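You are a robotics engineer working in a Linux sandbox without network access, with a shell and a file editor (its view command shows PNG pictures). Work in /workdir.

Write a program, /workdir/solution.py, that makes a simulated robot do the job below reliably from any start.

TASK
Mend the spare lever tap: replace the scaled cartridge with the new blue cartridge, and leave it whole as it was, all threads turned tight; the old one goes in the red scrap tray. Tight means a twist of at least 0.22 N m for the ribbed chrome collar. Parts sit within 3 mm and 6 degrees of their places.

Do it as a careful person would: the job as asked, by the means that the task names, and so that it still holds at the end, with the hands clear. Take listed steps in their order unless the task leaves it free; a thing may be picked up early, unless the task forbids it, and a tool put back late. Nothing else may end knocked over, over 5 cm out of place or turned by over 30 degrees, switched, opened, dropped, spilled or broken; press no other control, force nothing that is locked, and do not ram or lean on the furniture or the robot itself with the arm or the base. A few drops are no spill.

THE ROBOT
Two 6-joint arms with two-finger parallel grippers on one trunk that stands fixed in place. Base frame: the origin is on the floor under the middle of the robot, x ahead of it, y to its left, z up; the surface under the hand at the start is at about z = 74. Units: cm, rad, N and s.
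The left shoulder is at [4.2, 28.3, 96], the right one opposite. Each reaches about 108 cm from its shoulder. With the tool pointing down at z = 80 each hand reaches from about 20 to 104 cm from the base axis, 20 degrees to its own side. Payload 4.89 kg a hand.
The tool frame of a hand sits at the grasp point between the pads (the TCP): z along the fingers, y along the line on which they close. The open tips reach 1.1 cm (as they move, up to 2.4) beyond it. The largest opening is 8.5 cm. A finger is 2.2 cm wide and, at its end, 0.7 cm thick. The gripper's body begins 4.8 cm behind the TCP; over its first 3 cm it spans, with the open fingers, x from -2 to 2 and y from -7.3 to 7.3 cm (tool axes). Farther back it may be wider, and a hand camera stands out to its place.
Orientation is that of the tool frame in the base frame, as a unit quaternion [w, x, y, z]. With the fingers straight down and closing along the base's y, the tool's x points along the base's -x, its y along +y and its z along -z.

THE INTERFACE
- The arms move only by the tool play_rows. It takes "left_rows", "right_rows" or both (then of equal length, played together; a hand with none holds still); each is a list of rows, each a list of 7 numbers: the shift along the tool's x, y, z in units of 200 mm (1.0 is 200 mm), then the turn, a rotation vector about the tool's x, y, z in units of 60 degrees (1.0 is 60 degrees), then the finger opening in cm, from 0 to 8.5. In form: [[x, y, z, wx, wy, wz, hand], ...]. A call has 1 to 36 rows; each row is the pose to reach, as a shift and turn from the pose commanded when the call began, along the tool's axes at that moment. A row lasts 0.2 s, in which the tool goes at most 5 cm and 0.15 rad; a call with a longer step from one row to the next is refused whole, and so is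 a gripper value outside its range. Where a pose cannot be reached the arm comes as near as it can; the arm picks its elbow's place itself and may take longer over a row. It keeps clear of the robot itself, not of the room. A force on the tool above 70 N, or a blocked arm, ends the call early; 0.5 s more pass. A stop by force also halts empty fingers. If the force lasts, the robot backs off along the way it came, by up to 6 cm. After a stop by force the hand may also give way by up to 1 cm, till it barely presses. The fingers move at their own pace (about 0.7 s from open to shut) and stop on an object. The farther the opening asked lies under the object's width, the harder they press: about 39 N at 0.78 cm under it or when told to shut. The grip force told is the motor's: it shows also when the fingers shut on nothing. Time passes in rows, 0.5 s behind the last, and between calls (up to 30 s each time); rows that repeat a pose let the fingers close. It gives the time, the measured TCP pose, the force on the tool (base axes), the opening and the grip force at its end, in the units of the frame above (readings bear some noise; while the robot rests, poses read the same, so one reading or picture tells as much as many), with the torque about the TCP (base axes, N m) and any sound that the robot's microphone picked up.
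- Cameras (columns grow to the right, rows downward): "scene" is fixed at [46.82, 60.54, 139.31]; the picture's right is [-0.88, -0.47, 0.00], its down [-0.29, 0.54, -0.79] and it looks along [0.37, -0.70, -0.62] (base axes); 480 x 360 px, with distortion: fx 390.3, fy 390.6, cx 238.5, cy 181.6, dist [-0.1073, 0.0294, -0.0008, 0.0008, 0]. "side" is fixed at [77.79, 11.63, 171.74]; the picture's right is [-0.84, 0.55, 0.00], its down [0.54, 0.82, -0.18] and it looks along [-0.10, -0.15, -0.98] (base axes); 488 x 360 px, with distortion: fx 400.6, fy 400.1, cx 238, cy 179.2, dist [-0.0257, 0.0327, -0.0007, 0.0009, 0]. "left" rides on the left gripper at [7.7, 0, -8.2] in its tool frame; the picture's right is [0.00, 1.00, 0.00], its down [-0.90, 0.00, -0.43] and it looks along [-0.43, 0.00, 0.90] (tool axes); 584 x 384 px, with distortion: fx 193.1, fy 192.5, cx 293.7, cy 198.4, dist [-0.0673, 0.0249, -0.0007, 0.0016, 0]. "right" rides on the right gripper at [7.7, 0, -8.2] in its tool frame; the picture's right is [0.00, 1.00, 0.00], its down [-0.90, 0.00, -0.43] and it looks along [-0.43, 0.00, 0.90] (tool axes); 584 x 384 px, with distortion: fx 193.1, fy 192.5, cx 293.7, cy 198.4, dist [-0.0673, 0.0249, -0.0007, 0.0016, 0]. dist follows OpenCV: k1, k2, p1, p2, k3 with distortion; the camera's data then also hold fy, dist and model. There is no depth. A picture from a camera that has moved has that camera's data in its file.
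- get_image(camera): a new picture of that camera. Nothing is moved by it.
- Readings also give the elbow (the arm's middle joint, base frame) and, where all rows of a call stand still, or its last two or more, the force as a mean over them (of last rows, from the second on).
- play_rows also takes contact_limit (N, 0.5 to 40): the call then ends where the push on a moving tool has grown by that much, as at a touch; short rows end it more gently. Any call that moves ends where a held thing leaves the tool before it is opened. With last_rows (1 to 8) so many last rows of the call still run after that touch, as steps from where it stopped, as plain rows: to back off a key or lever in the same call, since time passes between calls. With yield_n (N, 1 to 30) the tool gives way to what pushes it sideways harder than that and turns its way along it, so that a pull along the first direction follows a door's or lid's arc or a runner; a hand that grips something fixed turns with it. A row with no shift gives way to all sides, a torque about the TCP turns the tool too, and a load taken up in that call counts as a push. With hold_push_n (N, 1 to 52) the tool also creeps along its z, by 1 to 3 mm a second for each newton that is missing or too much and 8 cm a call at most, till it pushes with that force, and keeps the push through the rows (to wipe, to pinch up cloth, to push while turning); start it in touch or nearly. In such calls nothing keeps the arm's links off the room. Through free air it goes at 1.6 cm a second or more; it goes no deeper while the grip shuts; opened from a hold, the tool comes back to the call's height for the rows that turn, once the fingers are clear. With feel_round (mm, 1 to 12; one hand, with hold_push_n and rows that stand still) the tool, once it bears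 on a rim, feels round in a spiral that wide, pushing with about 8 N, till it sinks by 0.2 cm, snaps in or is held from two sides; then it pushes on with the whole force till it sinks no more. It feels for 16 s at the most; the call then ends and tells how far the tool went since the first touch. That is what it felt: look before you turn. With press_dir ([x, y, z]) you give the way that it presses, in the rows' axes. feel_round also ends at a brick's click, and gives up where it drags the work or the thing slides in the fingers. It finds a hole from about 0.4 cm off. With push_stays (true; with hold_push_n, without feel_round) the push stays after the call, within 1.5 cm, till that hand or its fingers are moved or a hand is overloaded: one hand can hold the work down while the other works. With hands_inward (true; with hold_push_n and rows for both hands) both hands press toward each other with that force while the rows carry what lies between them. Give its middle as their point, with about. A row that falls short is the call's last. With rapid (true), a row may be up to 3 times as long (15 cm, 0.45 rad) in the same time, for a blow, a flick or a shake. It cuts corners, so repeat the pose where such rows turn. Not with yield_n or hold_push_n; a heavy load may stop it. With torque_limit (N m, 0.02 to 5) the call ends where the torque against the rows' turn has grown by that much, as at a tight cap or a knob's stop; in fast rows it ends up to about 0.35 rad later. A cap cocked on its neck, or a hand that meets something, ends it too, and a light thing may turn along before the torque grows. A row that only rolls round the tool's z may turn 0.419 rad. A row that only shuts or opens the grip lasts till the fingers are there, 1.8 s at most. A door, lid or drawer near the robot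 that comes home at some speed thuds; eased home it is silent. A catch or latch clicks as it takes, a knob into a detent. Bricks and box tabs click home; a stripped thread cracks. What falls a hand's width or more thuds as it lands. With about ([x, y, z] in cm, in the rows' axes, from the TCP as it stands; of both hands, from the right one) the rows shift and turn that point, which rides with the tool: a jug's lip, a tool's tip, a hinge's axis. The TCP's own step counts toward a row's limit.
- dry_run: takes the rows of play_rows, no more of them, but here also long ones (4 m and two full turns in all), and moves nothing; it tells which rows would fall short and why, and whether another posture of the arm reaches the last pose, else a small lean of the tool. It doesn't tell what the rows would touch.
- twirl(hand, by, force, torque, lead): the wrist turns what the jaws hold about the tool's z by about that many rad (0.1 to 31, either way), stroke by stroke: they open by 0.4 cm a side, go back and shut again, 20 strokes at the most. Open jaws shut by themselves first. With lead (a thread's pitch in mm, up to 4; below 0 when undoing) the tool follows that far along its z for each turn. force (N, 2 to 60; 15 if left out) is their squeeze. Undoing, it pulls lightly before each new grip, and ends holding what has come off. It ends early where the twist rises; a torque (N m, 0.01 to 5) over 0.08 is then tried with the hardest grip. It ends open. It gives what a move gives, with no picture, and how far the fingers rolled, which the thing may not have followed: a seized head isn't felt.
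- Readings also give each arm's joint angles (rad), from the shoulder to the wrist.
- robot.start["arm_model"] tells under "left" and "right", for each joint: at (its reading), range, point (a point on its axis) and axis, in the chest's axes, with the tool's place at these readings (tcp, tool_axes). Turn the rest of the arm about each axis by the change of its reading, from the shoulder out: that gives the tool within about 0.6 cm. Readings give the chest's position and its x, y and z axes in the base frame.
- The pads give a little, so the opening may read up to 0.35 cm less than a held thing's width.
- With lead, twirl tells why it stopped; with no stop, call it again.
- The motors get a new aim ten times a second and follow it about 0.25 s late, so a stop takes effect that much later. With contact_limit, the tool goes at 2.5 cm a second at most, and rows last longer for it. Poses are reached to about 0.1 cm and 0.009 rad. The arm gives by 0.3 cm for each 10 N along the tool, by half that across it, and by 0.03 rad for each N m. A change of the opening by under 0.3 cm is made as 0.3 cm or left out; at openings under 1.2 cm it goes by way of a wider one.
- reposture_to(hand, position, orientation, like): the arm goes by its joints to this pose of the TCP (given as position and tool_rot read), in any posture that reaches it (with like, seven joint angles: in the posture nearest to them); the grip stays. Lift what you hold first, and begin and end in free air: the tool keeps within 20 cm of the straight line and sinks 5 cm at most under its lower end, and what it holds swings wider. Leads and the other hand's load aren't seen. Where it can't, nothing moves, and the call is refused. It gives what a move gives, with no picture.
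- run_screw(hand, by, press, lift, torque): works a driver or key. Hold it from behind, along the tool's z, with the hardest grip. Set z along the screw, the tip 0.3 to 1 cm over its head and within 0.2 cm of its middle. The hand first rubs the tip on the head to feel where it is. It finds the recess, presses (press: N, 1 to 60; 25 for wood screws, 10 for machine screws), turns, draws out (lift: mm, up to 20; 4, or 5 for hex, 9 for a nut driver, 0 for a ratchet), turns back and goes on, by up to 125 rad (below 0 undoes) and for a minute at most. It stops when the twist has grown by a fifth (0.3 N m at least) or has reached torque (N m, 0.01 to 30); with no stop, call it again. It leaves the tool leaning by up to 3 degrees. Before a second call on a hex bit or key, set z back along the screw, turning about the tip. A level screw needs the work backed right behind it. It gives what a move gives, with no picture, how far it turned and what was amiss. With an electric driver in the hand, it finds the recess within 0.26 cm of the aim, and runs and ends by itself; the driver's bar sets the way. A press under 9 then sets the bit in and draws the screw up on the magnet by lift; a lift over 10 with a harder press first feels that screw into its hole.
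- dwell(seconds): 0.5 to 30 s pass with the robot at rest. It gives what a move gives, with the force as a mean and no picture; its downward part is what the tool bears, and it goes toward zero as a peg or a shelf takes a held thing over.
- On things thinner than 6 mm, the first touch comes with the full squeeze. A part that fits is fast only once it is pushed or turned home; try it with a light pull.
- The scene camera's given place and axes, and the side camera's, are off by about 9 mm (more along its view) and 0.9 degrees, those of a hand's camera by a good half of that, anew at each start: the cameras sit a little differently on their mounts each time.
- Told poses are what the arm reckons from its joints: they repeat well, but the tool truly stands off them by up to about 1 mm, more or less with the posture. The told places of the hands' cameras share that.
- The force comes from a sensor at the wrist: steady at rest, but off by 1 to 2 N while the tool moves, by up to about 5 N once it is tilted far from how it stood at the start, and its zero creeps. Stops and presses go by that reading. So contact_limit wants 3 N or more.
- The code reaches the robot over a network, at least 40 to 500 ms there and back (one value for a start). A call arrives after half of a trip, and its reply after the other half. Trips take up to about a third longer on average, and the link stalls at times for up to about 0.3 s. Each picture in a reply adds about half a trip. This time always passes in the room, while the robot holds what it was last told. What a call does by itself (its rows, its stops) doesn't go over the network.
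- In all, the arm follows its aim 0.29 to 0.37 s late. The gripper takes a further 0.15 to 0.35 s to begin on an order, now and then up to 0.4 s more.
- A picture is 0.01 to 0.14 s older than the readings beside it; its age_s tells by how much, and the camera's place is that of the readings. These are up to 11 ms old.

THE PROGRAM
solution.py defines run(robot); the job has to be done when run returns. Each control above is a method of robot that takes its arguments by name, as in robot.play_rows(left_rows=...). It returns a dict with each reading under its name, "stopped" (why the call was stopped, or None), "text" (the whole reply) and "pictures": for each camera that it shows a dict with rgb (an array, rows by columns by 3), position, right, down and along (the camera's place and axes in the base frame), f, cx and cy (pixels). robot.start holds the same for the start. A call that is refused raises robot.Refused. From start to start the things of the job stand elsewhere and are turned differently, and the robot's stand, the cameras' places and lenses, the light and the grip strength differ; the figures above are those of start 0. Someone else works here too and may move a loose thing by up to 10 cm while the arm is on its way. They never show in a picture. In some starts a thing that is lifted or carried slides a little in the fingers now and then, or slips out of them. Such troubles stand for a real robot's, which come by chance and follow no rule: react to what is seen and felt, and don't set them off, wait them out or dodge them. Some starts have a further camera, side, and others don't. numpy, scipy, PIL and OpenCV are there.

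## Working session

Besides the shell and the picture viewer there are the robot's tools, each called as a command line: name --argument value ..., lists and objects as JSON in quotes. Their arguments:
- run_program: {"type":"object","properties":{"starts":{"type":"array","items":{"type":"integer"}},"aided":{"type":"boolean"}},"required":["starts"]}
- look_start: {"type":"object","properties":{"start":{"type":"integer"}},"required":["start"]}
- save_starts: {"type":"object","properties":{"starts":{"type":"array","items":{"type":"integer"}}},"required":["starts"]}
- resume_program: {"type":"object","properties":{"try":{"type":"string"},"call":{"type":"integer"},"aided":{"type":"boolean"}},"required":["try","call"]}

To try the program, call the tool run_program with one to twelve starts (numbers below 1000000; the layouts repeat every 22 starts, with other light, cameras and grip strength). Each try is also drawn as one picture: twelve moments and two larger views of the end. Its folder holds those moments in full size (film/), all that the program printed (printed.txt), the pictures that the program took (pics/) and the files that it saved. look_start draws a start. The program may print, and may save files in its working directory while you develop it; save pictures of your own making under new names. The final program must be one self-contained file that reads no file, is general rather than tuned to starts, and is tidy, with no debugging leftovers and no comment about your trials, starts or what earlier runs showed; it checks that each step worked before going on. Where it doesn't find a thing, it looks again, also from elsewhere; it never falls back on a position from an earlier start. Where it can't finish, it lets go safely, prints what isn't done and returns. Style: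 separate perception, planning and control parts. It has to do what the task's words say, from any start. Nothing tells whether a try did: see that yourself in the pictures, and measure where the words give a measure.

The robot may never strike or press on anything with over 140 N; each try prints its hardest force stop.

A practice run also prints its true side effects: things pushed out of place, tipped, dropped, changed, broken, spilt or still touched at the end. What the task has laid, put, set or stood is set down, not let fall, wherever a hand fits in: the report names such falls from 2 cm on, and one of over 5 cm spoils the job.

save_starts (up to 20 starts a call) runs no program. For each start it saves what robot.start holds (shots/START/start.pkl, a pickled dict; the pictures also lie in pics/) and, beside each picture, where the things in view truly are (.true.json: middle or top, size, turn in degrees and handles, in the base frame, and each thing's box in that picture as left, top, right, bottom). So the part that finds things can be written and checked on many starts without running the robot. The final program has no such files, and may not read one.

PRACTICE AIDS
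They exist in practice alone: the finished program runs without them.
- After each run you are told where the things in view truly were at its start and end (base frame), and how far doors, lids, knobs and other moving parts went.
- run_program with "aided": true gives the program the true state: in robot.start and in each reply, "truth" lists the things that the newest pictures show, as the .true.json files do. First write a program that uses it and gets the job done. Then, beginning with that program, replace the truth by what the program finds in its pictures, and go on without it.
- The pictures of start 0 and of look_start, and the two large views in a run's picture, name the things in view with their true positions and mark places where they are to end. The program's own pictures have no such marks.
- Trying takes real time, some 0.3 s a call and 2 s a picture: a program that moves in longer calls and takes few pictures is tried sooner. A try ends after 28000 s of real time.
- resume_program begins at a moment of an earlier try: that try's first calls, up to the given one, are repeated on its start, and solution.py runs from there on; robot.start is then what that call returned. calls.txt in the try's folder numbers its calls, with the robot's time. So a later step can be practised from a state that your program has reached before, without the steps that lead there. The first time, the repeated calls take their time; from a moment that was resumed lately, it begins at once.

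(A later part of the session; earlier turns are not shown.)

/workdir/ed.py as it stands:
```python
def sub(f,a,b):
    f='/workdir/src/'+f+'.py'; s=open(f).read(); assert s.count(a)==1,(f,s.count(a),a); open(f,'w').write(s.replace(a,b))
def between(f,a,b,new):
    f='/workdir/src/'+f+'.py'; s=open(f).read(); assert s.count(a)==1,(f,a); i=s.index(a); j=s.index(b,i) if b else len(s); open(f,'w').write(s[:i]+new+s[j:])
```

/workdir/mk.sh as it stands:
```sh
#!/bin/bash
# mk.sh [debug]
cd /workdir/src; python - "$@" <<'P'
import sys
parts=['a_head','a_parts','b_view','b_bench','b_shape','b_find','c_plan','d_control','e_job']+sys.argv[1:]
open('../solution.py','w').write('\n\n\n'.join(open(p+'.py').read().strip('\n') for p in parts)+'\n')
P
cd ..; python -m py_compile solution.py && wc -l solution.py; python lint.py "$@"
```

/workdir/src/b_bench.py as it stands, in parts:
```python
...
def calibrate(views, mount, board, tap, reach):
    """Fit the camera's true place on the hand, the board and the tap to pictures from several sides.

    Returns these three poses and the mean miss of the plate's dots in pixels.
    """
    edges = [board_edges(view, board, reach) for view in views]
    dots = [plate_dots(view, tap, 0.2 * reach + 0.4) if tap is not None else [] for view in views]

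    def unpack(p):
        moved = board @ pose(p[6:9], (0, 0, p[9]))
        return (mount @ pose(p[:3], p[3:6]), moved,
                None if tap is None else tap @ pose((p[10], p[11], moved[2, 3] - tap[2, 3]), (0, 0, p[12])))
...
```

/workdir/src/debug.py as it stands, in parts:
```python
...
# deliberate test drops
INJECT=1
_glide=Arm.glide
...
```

```bash
cd /workdir && cat src/b_find.py
```

```text
# Shares of a part's outline that the pictures must bear out.
LIKELY, SURE, CERTAIN = 0.34, 0.38, 0.52


def edge_field(view, blur):
    """For each pixel, the direction of the edges about it as a vector at twice their angle, at most 1 long."""
    light = np.log(view.rgb)
    right, down = (cv2.Sobel(light, cv2.CV_32F, *order, scale=1 / 8) for order in ((1, 0), (0, 1)))
    field = np.dstack([(right ** 2 - down ** 2).sum(2), 2 * (right * down).sum(2), (right ** 2 + down ** 2).sum(2)])
    field = cv2.GaussianBlur(field, (0, 0), 0.7)
    return cv2.GaussianBlur(field[..., :2] / (field[..., 2:] + 0.06 ** 2), (0, 0), blur)


def outline_scores(shape, view, field, T, frame, motions, solids):
    """How well a picture's edges bear out a part's outline after each of many small motions."""
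    points, _, across = open_outline(shape, view, T, solids)
    if len(points) < 20:
        return np.zeros(len(motions))
    keep = np.random.default_rng(0).permutation(len(points))[:110]
    steps, (x, y) = frame @ motion_matrices(motions) @ inverse(frame), across[keep].T
    values = sample(field, view.project(points[keep] @ steps[:, :3, :3].transpose(0, 2, 1) + steps[:, None, :3, 3]))
    return np.mean(values[..., 0] * (x * x - y * y) + values[..., 1] * 2 * x * y, 1)


def spin_by_dots(shape, views, T):
    """A cartridge's pose turned about its axis till its two dots match."""
    angles = rad(np.arange(0, 360, 3))
    patch = np.vstack([circle((0, 0, 0), 0.17)[0][::2], [(0, 0, 0)]])
    scores = np.zeros(len(angles))
    for view, (dot, feature) in itertools.product(views, zip(NECK_DOTS, (redness, blueness))):
        points = np.array([apply(turn(z=angle), dot + patch) for angle in angles])
        colour, seen = colour_map(view, apply(T, points))
        seen &= shape.in_sight(points.reshape(-1, 3), apply(inverse(T), view.eye)).reshape(seen.shape)
        scores += np.mean(seen * (feature(colour) - 0.15), 1) / len(views)
    scores = ndimage.gaussian_filter1d(scores, 1.5, mode="wrap")
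    return T @ turn(z=angles[np.argmax(scores)])


def best_motions(scores, motions, spacing, count):
    """The best scoring motions that lie at least `spacing` apart."""
    chosen = []
    for _ in range(count):
        chosen.append(motions[np.argmax(scores)])
        scores = np.where(np.abs((motions - chosen[-1]) / spacing).max(1) < 1, -np.inf, scores)
    return chosen


def find_held(name, view, tool, expected, solids):
    """Pose of a part between the jaws, which may have slid and swung there, and the share of its outline seen."""
    shape = SHAPES[name]
    steady = refine(shape, [view], expected, tool, (0.03, 0.04, 0.03, 0.004, 0.004, 0.02), solids, (1.0, 0.7, 0.7))
    motions = np.array([(x, 0, z, 0, swing, 0) for x in np.arange(-1.2, 1.21, 0.12)
                        for z in np.arange(-0.6, 2.2, 0.12) for swing in np.arange(-0.24, 0.25, 0.04)])
    scores = outline_scores(shape, view, edge_field(view, 0.8), expected, tool, motions, solids)
    trials = [np.zeros(6)] + best_motions(scores, motions, (0.25, 1, 0.25, 1, 0.06, 1), 5)
    slid = max((refine(shape, [view], moved(expected, tool, motion), tool, (0.3, 0.05, 0.3, 0.015, 0.06, 0.06), solids)
                for motion in trials), key=lambda fit: fit[1])
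    return slid if slid[1] > steady[1] + 0.04 else steady


def follow_part(name, view, bench):
    """Pose of a part that stands or lies about where it was, and the share of its outline seen."""
    shape, T, solids = SHAPES[name], bench.parts[name], bench.solids(("floor", "leaflet", name))
    pivot = placed(np.eye(4), apply(T, MIDDLE[name]))
    is_round = name != LEVER and abs(T[2, 2]) > 0.8
    lean = 0.1 if is_round and name != COLLAR else 0.015
    spots = np.arange(-1.2, 1.3, 0.15)
    motions = np.array([(x, y, 0, 0, 0, yaw) for x in spots for y in spots
                        for yaw in ((0,) if is_round else np.arange(-0.24, 0.25, 0.04))])
    scores = outline_scores(shape, view, edge_field(view, 1.0), T, pivot, motions, solids)
    fits = [refine(shape, [view], moved(T, pivot, motion), pivot, (0.3, 0.3, 0.03, lean, lean, 0.1), solids)
            for motion in [np.zeros(6)] + best_motions(scores, motions, (0.4, 0.4, 1, 1, 1, 0.1), 2)]
    T, share = max(fits, key=lambda fit: fit[1])
    return fit_spin(shape, [view], T, solids) if name in (OLD, NEW) else (T, share)


def fit_spin(shape, views, T, solids):
    """Fit a cartridge once more after turning it to match its dots."""
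    T = spin_by_dots(shape, views, T)
    return refine(shape, views, T, T, (0.2, 0.2, 0.05, 0.04, 0.04, 0.1), solids, (1.2, 0.9, 0.7))


def fit_seated(name, views, bench, T):
    """Fit the height and the turn of a part that sits on the tap's axis; returns its pose and the share seen."""
    shape, solids = SHAPES[name], bench.solids(("floor", "leaflet", name))
    lowest = max(bench.seat(name)[2, 3] - 0.16 - T[2, 3], -2.4)
    motions = np.array([(0, 0, z, 0, 0, yaw) for z in np.arange(lowest, 0.81, 0.08)
                        for yaw in (np.arange(-0.3, 0.31, 0.03) if name == LEVER else (0,))])
    scores = sum(outline_scores(shape, view, edge_field(view, 0.8), T, T, motions, solids) for view in views)
    starts = [moved(T, T, motion) for motion in best_motions(scores, motions, (1, 1, 0.25, 1, 1, 0.1), 3)]
    if name in (OLD, NEW):
        starts = [spin_by_dots(shape, views, start) for start in starts]
    return max((refine(shape, views, start, start, (0.05, 0.05, 0.15, 0.02, 0.02, 0.1), solids, (1.2, 0.9, 0.7, 0.7))
                for start in starts), key=lambda fit: fit[1])


def find_on_tap(name, views, bench):
    """Likeliest pose of a part that sits, hangs or leans on the tap's top, and the share of its outline seen."""
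    if not views:
        return None, 0.0
    solids, fields = bench.solids(("floor", "leaflet", name)), [edge_field(view, 1.2) for view in views]
    snapped = [found for rise in (0.3, 1.9, 3.5) for yaw in np.arange(24 if name == LEVER else 1) * np.pi / 12
               for found in snap_to_edges(name, views, fields, bench.seat(name) @ pose(rise * UP, yaw * UP), solids,
                                          name != LEVER)]
    fits = [refine(SHAPES[name], views, T, T, (0.3, 0.3, 0.3, 0.1, 0.1, 0.15), solids)
            for _, T in sorted(snapped, key=lambda found: -found[0])[:6]]
    lowest = bench.seat(name)[2, 3] - 0.25
    T, share = max(((T, share * (T[2, 3] > lowest)) for T, share in fits), key=lambda fit: fit[1])
    return fit_spin(SHAPES[name], views, T, solids) if name in (OLD, NEW) else (T, share)


def smooth_level(light, region):
    """Lightness that a plain region would have all over, were nothing lying on it."""
    light, region = light[::4, ::4], region[::4, ::4]
    weight = region.astype(np.float32)
    level = np.full_like(light, np.median(light[region]) if region.any() else 0)
    for tolerance in (0.35, 0.2, 0.15):
        weight = (region * np.exp(-((light - level) / tolerance) ** 2) + 1e-6).astype(np.float32)
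        level = cv2.GaussianBlur(light * weight, (0, 0), 6) / cv2.GaussianBlur(weight, (0, 0), 6)
    return level


def change_in(view):
    """For each pixel, how clearly it differs from the earlier view."""
    now, then = (cv2.GaussianBlur(v.colour[..., 0], (0, 0), 0.8) for v in (view, view.before))
    now = now - np.median(now - then)
    excess = np.maximum(now - ndimage.maximum_filter(then, 3), ndimage.minimum_filter(then, 3) - now)
    return ramp(ndimage.grey_closing(excess, 5), 0.03, 0.14)


def signs_of(name, view, bench):
    """For each pixel, how far it speaks for (1) or against (-1) a part: for its own colour, and for grey."""
    rows, columns = view.hidden.shape
    colour = cv2.GaussianBlur(view.colour, (0, 0), 0.8)
    board = view.cover(Solid(bench.board, (*np.negative(BOARD_HALF), -0.1), (*BOARD_HALF, 0)).corners())
    table = ~view.cover(Solid(bench.board, (*np.negative(BOARD_HALF), -1.1), (*BOARD_HALF, 0)).corners(0.2))
    plate = view.cover(Solid(bench.tap, *PLATE).corners(0.15))
    tray = view.cover(Solid(bench.tray, (*np.negative(TRAY_HALF), 0), (*TRAY_HALF, TRAY_RIM)).corners(0.2))
    unknown = view.hidden > 0
    unlike = {NEW: ("leaflet", "tap", "ring"), OLD: ("leaflet",)}.get(name, ("leaflet",) if view.before else ())
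    for solid in bench.solids(("floor", "plate", "tray", name, *unlike)):
        unknown |= view.cover(solid.corners(0.15))

    def off(tint):
        return ramp(np.hypot(colour[..., 1] - tint[0], colour[..., 2] - tint[1]), 0.05, 0.11)

    def stands_out(region, low, high):
        level = cv2.resize(smooth_level(colour[..., 0], region & ~unknown), (columns, rows))
        return ramp(np.abs(colour[..., 0] - level), low, high)

    grey = np.where(board, np.maximum(off(BOARD_TINT), stands_out(board & ~plate & ~tray, 0.35, 0.65)), 0.5)
    grey = np.where(table, stands_out(table, 0.12, 0.35), grey)
    grey = np.where(plate, np.minimum(off(PLATE_TINT), off(BOARD_TINT)), np.where(tray, off(BOARD_TINT), grey))
    if view.before:
        grey = np.where(table, 1, grey) * change_in(view)
    grey = grey * (1 - redness(colour)) * (1 - blueness(colour)) * (1 - tan(colour))
    own = {NEW: blueness(colour), OLD: tan(colour)}.get(name, grey)
    return [np.where(unknown, 0, 2 * sign - 1).astype(np.float32) for sign in (own, own if name == OLD else grey)]


def cover_scores(name, views, signs, poses):
    """How well the part at each of many poses covers the pixels that speak for it."""
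    shape = SHAPES[name]
    points = np.einsum("nij,kj->nki", poses[:, :3, :3], shape.patches) + poses[:, None, :3, 3]
    normals = np.einsum("nij,kj->nki", poses[:, :3, :3], shape.patch_normals)
    total = 0
    for view, (own, grey) in zip(views, signs):
        back = unit(view.eye - points)
        facing = np.maximum(np.sum(normals * back, -1), 0)
        pixels = view.project(points)
        value = sample(own, pixels)
        if name == NEW:
            value = np.where(shape.patches[:, 2] > 3.5, 0.4 * sample(grey, pixels), value)
        elif name != OLD:
            value = np.where(mirrored_rise(normals, back) < HORIZON, 0.35 * value + 0.25, value)
        total = total + 4 * np.mean(facing * value * np.all((pixels > 0) & (pixels < view.size), -1), 1)
    return total / len(views)


def likely_places(views, signs, bench, near, reach):
    """Points on the bench or the spout over which the pictures hold most signs of a part, best first."""
    flat = grid_on(shift(*near[:2]), (-reach, -reach), (reach, reach), 0.6)
    flat[..., 2] = bench.floor(flat)
    on_spout = within(bench.tap, flat, (2, -2), (12, 2))
    high, places = flat * (1, 1, 0) + (BOARD_Z + SPOUT[1][2]) * UP, []
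    for points, allowed in ((flat, bench.on_board(flat, -16)), (high, on_spout)):
        value = np.mean([sample(np.maximum(own, 0), view.project(points + 2.2 * UP))
                         for view, (own, _) in zip(views, signs)], 0)
        value = cv2.GaussianBlur(value.astype(np.float32), (0, 0), 2.5) * allowed
        peaks = (value == ndimage.maximum_filter(value, 7)) & (value > 0.12)
        places += zip(value[peaks], points[peaks])
    return [point for _, point in sorted(places, key=lambda place: -place[0])]


def rough_poses(name, views, signs, place):
    """The best covering poses of a part around a place, for each way in which it may lie."""
    rng = np.random.default_rng(1)
    found = []
    for rest in RESTS[name]:
        rest = shift(*-apply(rest, MIDDLE[name])[:2]) @ rest
        is_round = name != LEVER and abs(rest[2, 2]) > 0.9
        yaws = [0] if is_round else np.arange(20) * np.pi / 10
        backs = (0, 2.5, 5) if name == LEVER else (0,)
        starts = np.array([pose(place + (x, y, 0), (0, 0, yaw)) @ shift(-back) @ rest for yaw in yaws
                           for back in backs for x, y in itertools.product((-1, 0, 1), repeat=2)])
        scores = cover_scores(name, views, signs, starts)
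        for _ in range(1 if is_round else 4 if name == COLLAR else 2):
            T = starts[np.argmax(scores)]
            scores[np.einsum("nij,ij->n", starts[:, :3, :3], T[:3, :3]) > 2] = -np.inf
            pivot, motion = placed(np.eye(4), apply(T, MIDDLE[name])), np.zeros(6)
            for size in (1.0, 0.7, 0.5, 0.3):
                motions = motion + size * rng.normal(size=(50, 6)) * (0.7, 0.7, 0, 0, 0, 0.15)
                values = cover_scores(name, views, signs, pivot @ motion_matrices(motions) @ inverse(pivot) @ T)
                motion = motions[np.argsort(-values)[:6]].mean(0)
            found.append((values.max(), moved(T, pivot, motion)))
    return found


def snap_to_edges(name, views, fields, T, solids, may_lean=True):
    """Search near a rough pose, level and leaning, for the poses that the edges bear out best, with their scores."""
    is_round = name != LEVER and abs(T[2, 2]) > 0.9
    middle = apply(T, MIDDLE[name])
    pivot = pose(middle, (0, 0, np.arctan2(T[1, 0], T[0, 0]) if name == LEVER else np.arctan2(T[1, 2], T[0, 2])))
    leans = [(0, 0), (0, 0.35), (0, -0.35)]
    if is_round or name == LEVER:
        pitch = 0.38 if is_round else 0.2
        leans = [(0, 0)] + [(0.38 * np.cos(a), pitch * np.sin(a)) for a in np.arange(6) * np.pi / 3]
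    spots = np.arange(-1.2, 1.3, 0.3)
    motions = np.array([(x, y, z, 0, 0, yaw) for x in spots for y in spots for z in (-0.6, 0, 0.5, 1.0)
                        for yaw in ((0,) if is_round else (-0.08, 0, 0.08) if name == LEVER else (-0.2, 0, 0.2))])
    found = []
    for lean in leans if may_lean else leans[:1]:
        leaning = moved(T, pivot, (0, 0, 0, *lean, 0))
        scores = np.mean([outline_scores(SHAPES[name], view, field, leaning, pivot, motions, solids)
                          for view, field in zip(views, fields)], 0) - 0.02 * np.abs(motions[:, 2])
        found.append((scores.max() + 0.02 * (lean == (0, 0)), moved(leaning, pivot, motions[np.argmax(scores)])))
    return found


def on_its_handle(T, bench):
    """A fallen lever's pose, pitched about its hub till its handle rests on what lies under it."""
    pivot = pose(apply(T, MIDDLE[LEVER]), np.arctan2(T[1, 0], T[0, 0]) * UP)
    handle = SHAPES[LEVER].patches[SHAPES[LEVER].patches[:, 0] > 3]
    for pitch in np.arange(0.3, -0.4, -0.02):
        pitched = moved(T, pivot, (0, 0, 0, 0, pitch, 0))
        points = apply(pitched, handle)
        if np.all(points[:, 2] > bench.floor(points)):
            break
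    return pitched


def settle_on(name, views, bench, T):
    """Fits of a loose part from a rough pose, as it is and laid flat, each with the share of its outline seen."""
    shape, solids = SHAPES[name], bench.solids(("floor", "leaflet", name))
    pivot = pose(apply(T, MIDDLE[name]), np.arctan2(T[1, 0], T[0, 0]) * UP)
    fits = [refine(shape, views, T, pivot, (0.4, 0.4, 0.4 if len(views) > 1 else 0.1, 0.12, 0.12, 0.15), solids)]
    for rest in RESTS[name]:
        up = T[:3, :3] @ rest[2, :3]
        if name != LEVER and abs(rest[2, 2]) < 0.5:
            up = unit(UP - T[2, 2] * T[:3, 2] + 1e-9)
        if up[2] > 0.88:
            flat = pivot @ pose((0, 0, 0), pivot[:3, :3].T @ -lean_of(up)) @ inverse(pivot) @ T
            flat[2, 3] = bench.floor(pivot[:3, 3]) + rest[2, 3]
            roll = pitch = 0.08 if name in (OLD, NEW) and rest is RESTS[name][0] else 0.008
            if name == LEVER and rest is not RESTS[name][0]:
                flat, pitch = on_its_handle(flat, bench), 0.05
            fits.append(refine(shape, views, flat, pivot, (0.6, 0.6, 0.05, roll, pitch, 0.15), solids))
    return [fit_spin(shape, views, T, solids) for T, _ in fits] if name in (OLD, NEW) else fits


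def tumbled(name, middle, count=100):
    """Poses of a round part about a middle, with its axis spread evenly over all directions."""
    return [pose(middle, 2.4 * k * UP) @ turn(y=np.arccos(1 - (2 * k + 1) / count)) @ shift(z=-MIDDLE[name][2])
            for k in range(count)]


def find_loose(name, views, bench, near, reach, may_be_propped=False):
    """Search the pictures for a part that lies about; returns its pose and the share of its outline seen."""
    signs = [signs_of(name, view, bench) for view in views]
    fields = [edge_field(view, 1.2) for view in views]
    solids = bench.solids(("floor", "leaflet", name))

    def best_fit(snapped):
        fits = [(share + 0.2 * cover_scores(name, views, signs, T[None])[0] + 0.06 * is_flat, T, share)
                for _, start in sorted(snapped, key=lambda found: -found[0])[:8]
                for is_flat, (T, share) in enumerate(settle_on(name, views, bench, start))]
        return max(fits, key=lambda fit: fit[0], default=(-np.inf, None, 0.0))

    rough = [found for place in likely_places(views, signs, bench, near, reach)[:4]
             for found in rough_poses(name, views, signs, place)]
    rough.sort(key=lambda found: -found[0])
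    snapped = []
    for cover, start in rough[:12]:
        if cover > 0.4 * rough[0][0] - 0.05:
            level, *leaning = snap_to_edges(name, views, fields, start, solids)
            snapped += [(score + 0.1 * cover, T) for score, T in (level, max(leaning, key=lambda found: found[0]))]
    best = best_fit(snapped)
    if may_be_propped and name != LEVER and best[2] < CERTAIN:
        middle = (*near[:2], max(near[2] - 0.5, bench.floor(near) + 2))
        snapped = [snap_to_edges(name, views, fields, T, solids, False)[0] for T in tumbled(name, middle)]
        best = max(best, best_fit(snapped), key=lambda fit: fit[0])
    return best[1:]
```

```bash
cd /workdir && python - <<'E'
from ed import *
sub('src/b_bench.py','Returns these three poses and the mean miss of the plate\'s dots in pixels.','Returns these three poses and the misses of the plate\'s dots in pixels.')
E
grep -n "Returns these three" src/b_bench.py; sed -i 's/^INJECT=1/INJECT=0/' src/debug.py; cp -r src old/src_028; ./mk.sh; grep -n "truth\|pickle\|open(" solution.py; tail -5 solution.py; md5sum solution.py
```

```text
183:    Returns these three poses and the mean miss of the plate's dots in pixels.
2467 solution.py
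            self.move_aside(self.hand)


def run(robot):
    Job(robot).run()
51e1bdc0a3c3438f1e53edbc867a322e  solution.pyTraceback (most recent call last):
  File "<stdin>", line 2, in <module>
  File "/workdir/ed.py", line 2, in sub
    f='/workdir/src/'+f+'.py'; s=open(f).read(); assert s.count(a)==1,(f,s.count(a),a); open(f,'w').write(s.replace(a,b))
                                 ~~~~^^^
FileNotFoundError: [Errno 2] No such file or directory: '/workdir/src/src/b_bench.py.py'
```

```bash
cd /workdir && python - <<'E'
from ed import *
sub('b_bench','the mean miss of the plate','the misses of the plate')
E
grep -n "Returns these three" src/b_bench.py; cp src/b_bench.py old/src_028/; ./mk.sh; md5sum solution.py
```

```text
183:    Returns these three poses and the misses of the plate's dots in pixels.
2467 solution.py
a60ebf0ed359800c09e40f7278c0a119  solution.py
```

run_program --starts '[110,111,112,113,114,115,116,117,118,119,120,121]'

```text
start 110: the program ran to its end; ended at 537 s after 261 calls; force stops 0; side effects: none; picture: runs/029_start110/film.png
truly, at the start (base frame, cm): new blue cartridge middle [78.9, -18.8, 78.3], turned -91.0 degrees; ribbed chrome collar middle [76.5, 1.0, 84.1], turned -90.0 degrees; chrome tap lever middle [73.2, 1.0, 87.7], turned -90.0 degrees; scrap tray top [76.5, 20.0, 75.5], turned -90.0 degrees; red scrap tray middle [76.5, 20.0, 76.2], turned -90.0 degrees; spare lever tap middle [73.5, 1.0, 79.3], turned -90.0 degrees; lever tap work board middle [78.5, 1.0, 75.1], turned -90.0 degrees
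truly, at the end (base frame, cm): new blue cartridge middle [76.6, 1.0, 84.4], turned -90.0 degrees; ribbed chrome collar middle [76.6, 1.0, 84.1], turned -84.0 degrees; chrome tap lever middle [73.2, 1.0, 87.7], turned -90.0 degrees; scaled cartridge middle [76.1, 20.0, 78.7], turned -90.0 degrees; scrap tray top [76.5, 20.0, 75.5], turned -90.0 degrees
Done: the new cartridge is fitted, the tap is whole and the old cartridge is in the tray.

start 111: the program ran to its end; ended at 592 s after 280 calls; force stops 0; side effects: none; picture: runs/029_start111/film.png
truly, at the start (base frame, cm): new blue cartridge middle [82.1, -28.2, 78.3], turned -110.0 degrees; ribbed chrome collar middle [76.5, -9.0, 84.1], turned -90.0 degrees; chrome tap lever middle [73.1, -9.0, 87.7], turned -90.0 degrees; scrap tray top [76.5, 10.0, 75.5], turned -90.0 degrees; red scrap tray middle [76.5, 10.0, 76.2], turned -90.0 degrees; spare lever tap middle [73.5, -9.0, 79.3], turned -90.0 degrees
truly, at the end (base frame, cm): new blue cartridge middle [76.5, -9.0, 84.4], turned -88.0 degrees; ribbed chrome collar middle [76.5, -9.0, 84.1], turned -102.0 degrees; chrome tap lever middle [73.1, -9.0, 87.7], turned -90.0 degrees; scaled cartridge middle [75.9, 9.9, 78.7], turned -79.0 degrees; scrap tray top [76.5, 10.0, 75.5], turned -90.0 degrees
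fit the lever: the lever slipped out of the jaws
Done: the new cartridge is fitted, the tap is whole and the old cartridge is in the tray.

start 112: the program ran to its end; ended at 511 s after 236 calls; force stops 0; side effects: none; picture: runs/029_start112/film.png
truly, at the start (base frame, cm): new blue cartridge middle [90.8, -4.4, 78.3], turned 31.0 degrees; ribbed chrome collar middle [81.5, 6.0, 84.1], turned -90.0 degrees; chrome tap lever middle [78.2, 6.0, 87.7], turned -90.0 degrees; scrap tray top [81.5, 25.0, 75.5], turned -90.0 degrees
truly, at the end (base frame, cm): new blue cartridge middle [81.5, 6.0, 84.4], turned -90.0 degrees; ribbed chrome collar middle [81.5, 6.0, 84.1], turned -110.0 degrees; chrome tap lever middle [78.1, 6.0, 87.7], turned -90.0 degrees; scaled cartridge middle [81.0, 25.1, 78.7], turned -100.0 degrees; scrap tray top [81.5, 25.0, 75.5], turned -90.0 degrees
Done: the new cartridge is fitted, the tap is whole and the old cartridge is in the tray.

start 113: the program ran to its end; ended at 487 s after 237 calls; force stops 0; side effects: none; picture: runs/029_start113/film.png
truly, at the start (base frame, cm): new blue cartridge middle [85.8, -4.6, 78.3], turned -21.0 degrees; ribbed chrome collar middle [86.5, 6.0, 84.1], turned -90.0 degrees; chrome tap lever middle [83.2, 6.0, 87.7], turned -90.0 degrees; scrap tray top [86.5, 25.0, 75.5], turned -90.0 degrees
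truly, at the end (base frame, cm): new blue cartridge middle [86.5, 6.0, 84.4], turned -89.0 degrees; ribbed chrome collar middle [86.6, 6.0, 84.1], turned -81.0 degrees; chrome tap lever middle [83.2, 6.0, 87.7], turned -90.0 degrees; scaled cartridge middle [86.0, 25.0, 78.7], turned -101.0 degrees; scrap tray top [86.5, 25.0, 75.5], turned -90.0 degrees
Done: the new cartridge is fitted, the tap is whole and the old cartridge is in the tray.

start 114: the program ran to its end; ended at 535 s after 278 calls; force stops 0; side effects: none; picture: runs/029_start114/film.png
truly, at the start (base frame, cm): new blue cartridge middle [91.6, -16.7, 78.3], turned -39.0 degrees; ribbed chrome collar middle [86.5, -4.0, 84.1], turned -90.0 degrees; chrome tap lever middle [83.1, -4.0, 87.7], turned -90.0 degrees; scrap tray top [86.5, 15.0, 75.5], turned -90.0 degrees; spare lever tap middle [83.5, -4.0, 79.3], turned -90.0 degrees
truly, at the end (base frame, cm): new blue cartridge middle [86.5, -4.1, 84.4], turned -90.0 degrees; ribbed chrome collar middle [86.5, -4.1, 84.1], turned -56.0 degrees; chrome tap lever middle [83.2, -4.0, 87.7], turned -90.0 degrees; scaled cartridge middle [85.9, 14.9, 78.7], turned -76.0 degrees; scrap tray top [86.5, 15.0, 75.5], turned -90.0 degrees
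screw the collar on tight: the collar was not where it had been
fit the lever: the lever is held in a way that does not reach the tap
Done: the new cartridge is fitted, the tap is whole and the old cartridge is in the tray.

start 115: the program ran to its end; ended at 460 s after 232 calls; force stops 0; side effects: none; picture: runs/029_start115/film.png
truly, at the start (base frame, cm): new blue cartridge middle [79.6, -15.9, 78.3], turned 178.0 degrees; ribbed chrome collar middle [76.5, 1.0, 84.1], turned -90.0 degrees; chrome tap lever middle [73.2, 1.0, 87.7], turned -90.0 degrees; scrap tray top [76.5, 20.0, 75.5], turned -90.0 degrees; red scrap tray middle [76.5, 20.0, 76.2], turned -90.0 degrees; spare lever tap middle [73.5, 1.0, 79.3], turned -90.0 degrees; lever tap work board middle [78.5, 1.0, 75.1], turned -90.0 degrees
truly, at the end (base frame, cm): new blue cartridge middle [76.5, 1.0, 84.4], turned -90.0 degrees; ribbed chrome collar middle [76.6, 1.0, 84.1], turned -78.0 degrees; chrome tap lever middle [73.2, 1.0, 87.7], turned -90.0 degrees; scaled cartridge middle [76.3, 20.1, 78.7], turned -97.0 degrees; scrap tray top [76.5, 20.0, 75.5], turned -90.0 degrees
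Done: the new cartridge is fitted, the tap is whole and the old cartridge is in the tray.

start 116: the program ran to its end; ended at 481 s after 231 calls; force stops 0; side effects: none; picture: runs/029_start116/film.png
truly, at the start (base frame, cm): new blue cartridge middle [95.1, -12.5, 78.3], turned -127.0 degrees; ribbed chrome collar middle [86.5, -4.0, 84.1], turned -90.0 degrees; chrome tap lever middle [83.1, -4.0, 87.7], turned -90.0 degrees; scrap tray top [86.5, 15.0, 75.5], turned -90.0 degrees
truly, at the end (base frame, cm): new blue cartridge middle [86.5, -4.0, 84.4], turned -89.0 degrees; ribbed chrome collar middle [86.5, -4.0, 84.1], turned -80.0 degrees; chrome tap lever middle [83.1, -4.0, 87.7], turned -89.0 degrees; scaled cartridge middle [86.0, 14.9, 78.7], turned -81.0 degrees; scrap tray top [86.5, 15.0, 75.5], turned -90.0 degrees
Done: the new cartridge is fitted, the tap is whole and the old cartridge is in the tray.

start 117: the program ran to its end; ended at 626 s after 305 calls; force stops 0; side effects: none; picture: runs/029_start117/film.png
truly, at the start (base frame, cm): new blue cartridge middle [92.3, -27.7, 78.3], turned -95.0 degrees; ribbed chrome collar middle [86.5, -9.0, 84.1], turned -90.0 degrees; chrome tap lever middle [83.1, -9.0, 87.7], turned -90.0 degrees; scrap tray top [86.5, 10.0, 75.5], turned -90.0 degrees; spare lever tap middle [83.5, -9.0, 79.3], turned -90.0 degrees
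truly, at the end (base frame, cm): new blue cartridge middle [86.6, -9.1, 84.4], turned -91.0 degrees; ribbed chrome collar middle [86.6, -9.0, 84.1], turned -73.0 degrees; chrome tap lever middle [83.3, -9.1, 87.7], turned -89.0 degrees; scaled cartridge middle [85.9, 10.0, 78.7], turned -80.0 degrees; scrap tray top [86.5, 10.0, 75.5], turned -90.0 degrees
fit the lever: the lever was not where it had been
Done: the new cartridge is fitted, the tap is whole and the old cartridge is in the tray.

start 118: the program ran to its end; ended at 621 s after 311 calls; force stops 0; side effects: none; picture: runs/029_start118/film.png
truly, at the start (base frame, cm): new blue cartridge middle [90.1, -11.6, 78.3], turned 2.0 degrees; ribbed chrome collar middle [81.5, -9.0, 84.1], turned -90.0 degrees; chrome tap lever middle [78.1, -9.0, 87.7], turned -90.0 degrees; scrap tray top [81.5, 10.0, 75.5], turned -90.0 degrees; red scrap tray middle [81.5, 10.0, 76.2], turned -90.0 degrees
truly, at the end (base frame, cm): new blue cartridge middle [81.5, -9.0, 84.4], turned -90.0 degrees; ribbed chrome collar middle [81.5, -9.0, 84.1], turned -105.0 degrees; chrome tap lever middle [78.2, -9.0, 87.7], turned -90.0 degrees; scaled cartridge middle [81.0, 10.0, 78.7], turned -80.0 degrees; scrap tray top [81.5, 10.0, 75.5], turned -90.0 degrees
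fit the lever: the lever slipped out of the jaws
Done: the new cartridge is fitted, the tap is whole and the old cartridge is in the tray.

start 119: the program ran to its end; ended at 563 s after 287 calls; force stops 0; side effects: none; picture: runs/029_start119/film.png
truly, at the start (base frame, cm): new blue cartridge middle [96.3, -7.9, 78.3], turned 30.0 degrees; ribbed chrome collar middle [86.5, -4.0, 84.1], turned -90.0 degrees; chrome tap lever middle [83.1, -4.0, 87.7], turned -90.0 degrees; scrap tray top [86.5, 15.0, 75.5], turned -90.0 degrees; red scrap tray middle [86.5, 15.0, 76.2], turned -90.0 degrees
truly, at the end (base frame, cm): new blue cartridge middle [86.5, -4.0, 84.4], turned -89.0 degrees; ribbed chrome collar middle [86.5, -4.0, 84.1], turned -75.0 degrees; chrome tap lever middle [83.2, -4.0, 87.7], turned -90.0 degrees; scaled cartridge middle [85.9, 14.9, 78.7], turned -81.0 degrees; scrap tray top [86.5, 15.0, 75.5], turned -90.0 degrees
fit the new cartridge: the new cartridge did not go on straight
Done: the new cartridge is fitted, the tap is whole and the old cartridge is in the tray.

start 120: the program ran to its end; ended at 488 s after 254 calls; force stops 0; side effects: none; picture: runs/029_start120/film.png
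truly, at the start (base frame, cm): new blue cartridge middle [86.3, -5.1, 78.3], turned 30.0 degrees; ribbed chrome collar middle [76.5, 1.0, 84.1], turned -90.0 degrees; chrome tap lever middle [73.2, 1.0, 87.7], turned -90.0 degrees; scrap tray top [76.5, 20.0, 75.5], turned -90.0 degrees; red scrap tray middle [76.5, 20.0, 76.2], turned -90.0 degrees; spare lever tap middle [73.5, 1.0, 79.3], turned -90.0 degrees
truly, at the end (base frame, cm): new blue cartridge middle [76.5, 1.0, 84.4], turned -90.0 degrees; ribbed chrome collar middle [76.5, 1.0, 84.1], turned -110.0 degrees; chrome tap lever middle [73.1, 1.0, 87.7], turned -89.0 degrees; scaled cartridge middle [76.0, 20.2, 78.7], turned -100.0 degrees; scrap tray top [76.5, 20.0, 75.5], turned -90.0 degrees
take the lever off: the lever slipped out of the jaws
Done: the new cartridge is fitted, the tap is whole and the old cartridge is in the tray.

start 121: the program ran to its end; ended at 448 s after 229 calls; force stops 0; side effects: none; picture: runs/029_start121/film.png
truly, at the start (base frame, cm): new blue cartridge middle [88.5, -21.5, 78.3], turned -17.0 degrees; ribbed chrome collar middle [81.5, -4.0, 84.1], turned -90.0 degrees; chrome tap lever middle [78.1, -4.0, 87.7], turned -90.0 degrees; scrap tray top [81.5, 15.0, 75.5], turned -90.0 degrees; red scrap tray middle [81.5, 15.0, 76.2], turned -90.0 degrees; spare lever tap middle [78.5, -4.0, 79.3], turned -90.0 degrees
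truly, at the end (base frame, cm): new blue cartridge middle [81.5, -4.0, 84.4], turned -92.0 degrees; ribbed chrome collar middle [81.5, -4.0, 84.1], turned -95.0 degrees; chrome tap lever middle [78.2, -4.0, 87.7], turned -90.0 degrees; scaled cartridge middle [81.0, 14.9, 78.7], turned -80.0 degrees; scrap tray top [81.5, 15.0, 75.5], turned -90.0 degrees
Done: the new cartridge is fitted, the tap is whole and the old cartridge is in the tray.
```

View /workdir/runs/029_start114/film.png

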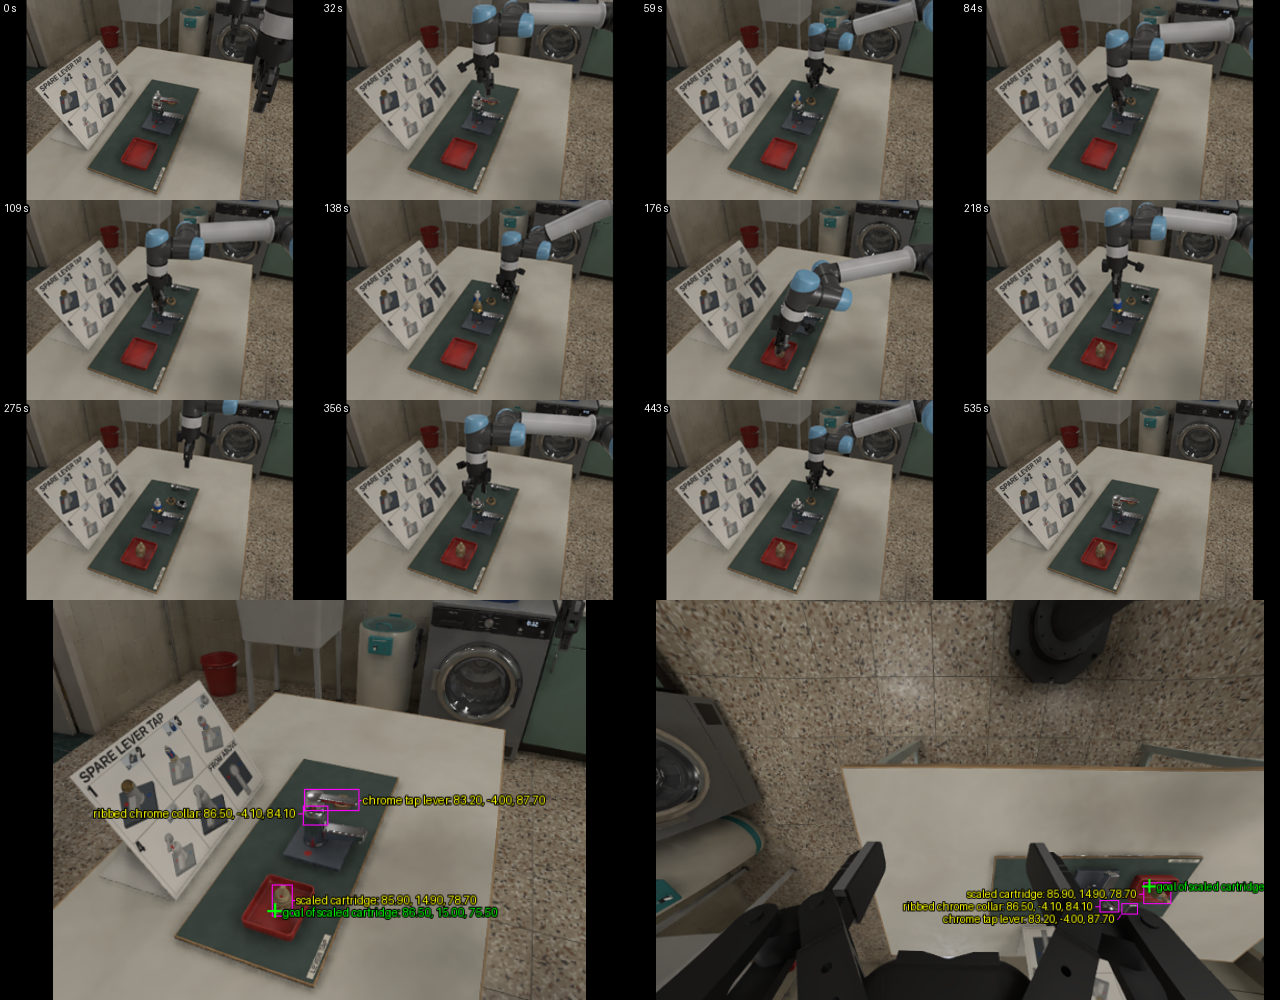

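View /workdir/runs/029_start119/film.png

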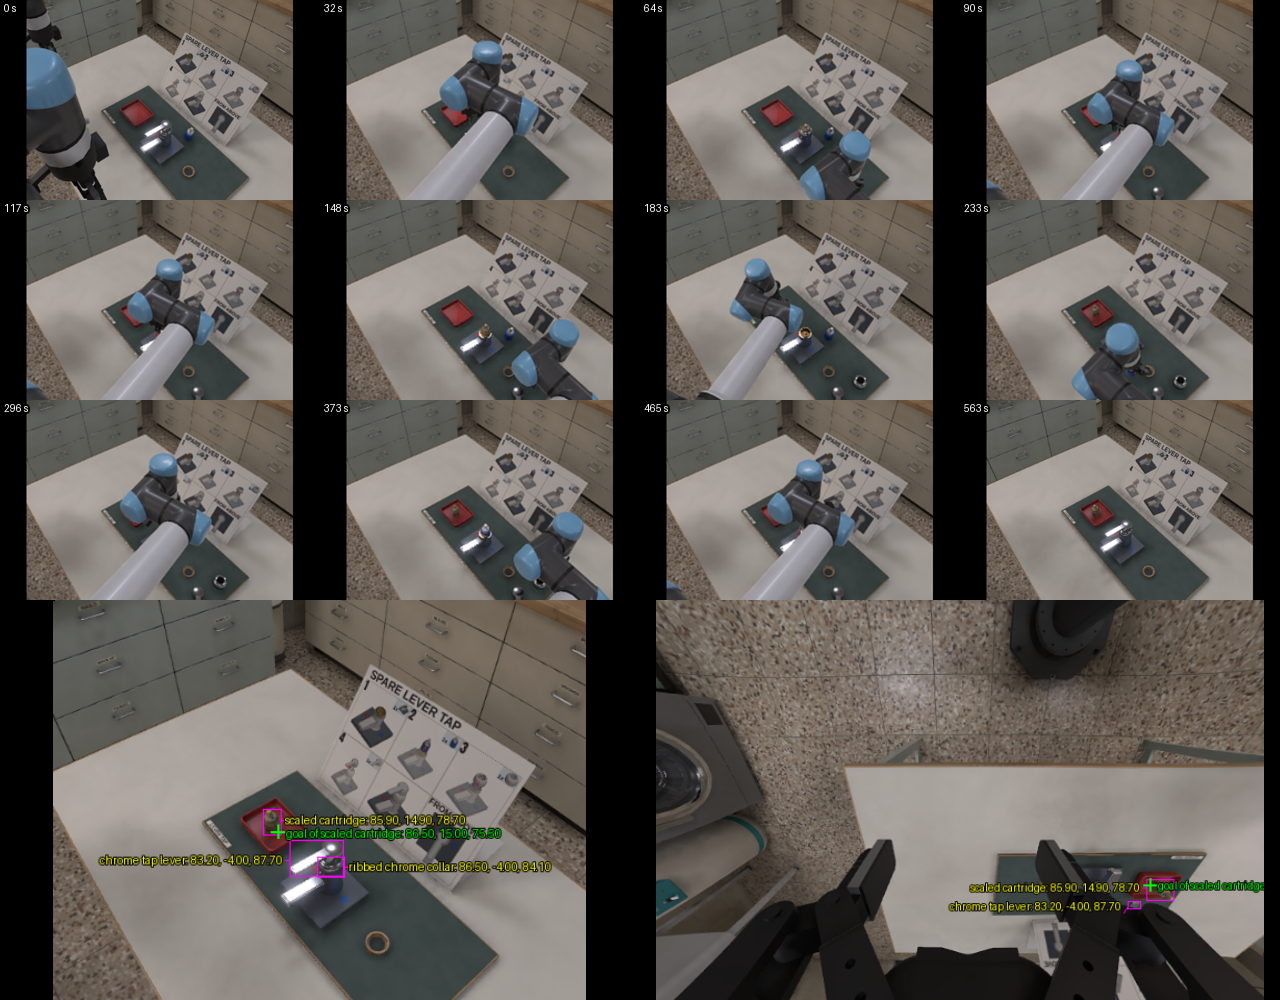

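```bash
cd /workdir && cp solution.py old/solution_029.py && ./mk.sh debug && grep -n "^INJECT" solution.py
```

```text
2553 solution.py
unused local look keep
unused local glide keep
unused local __getattr__ s
2520:INJECT=0
```

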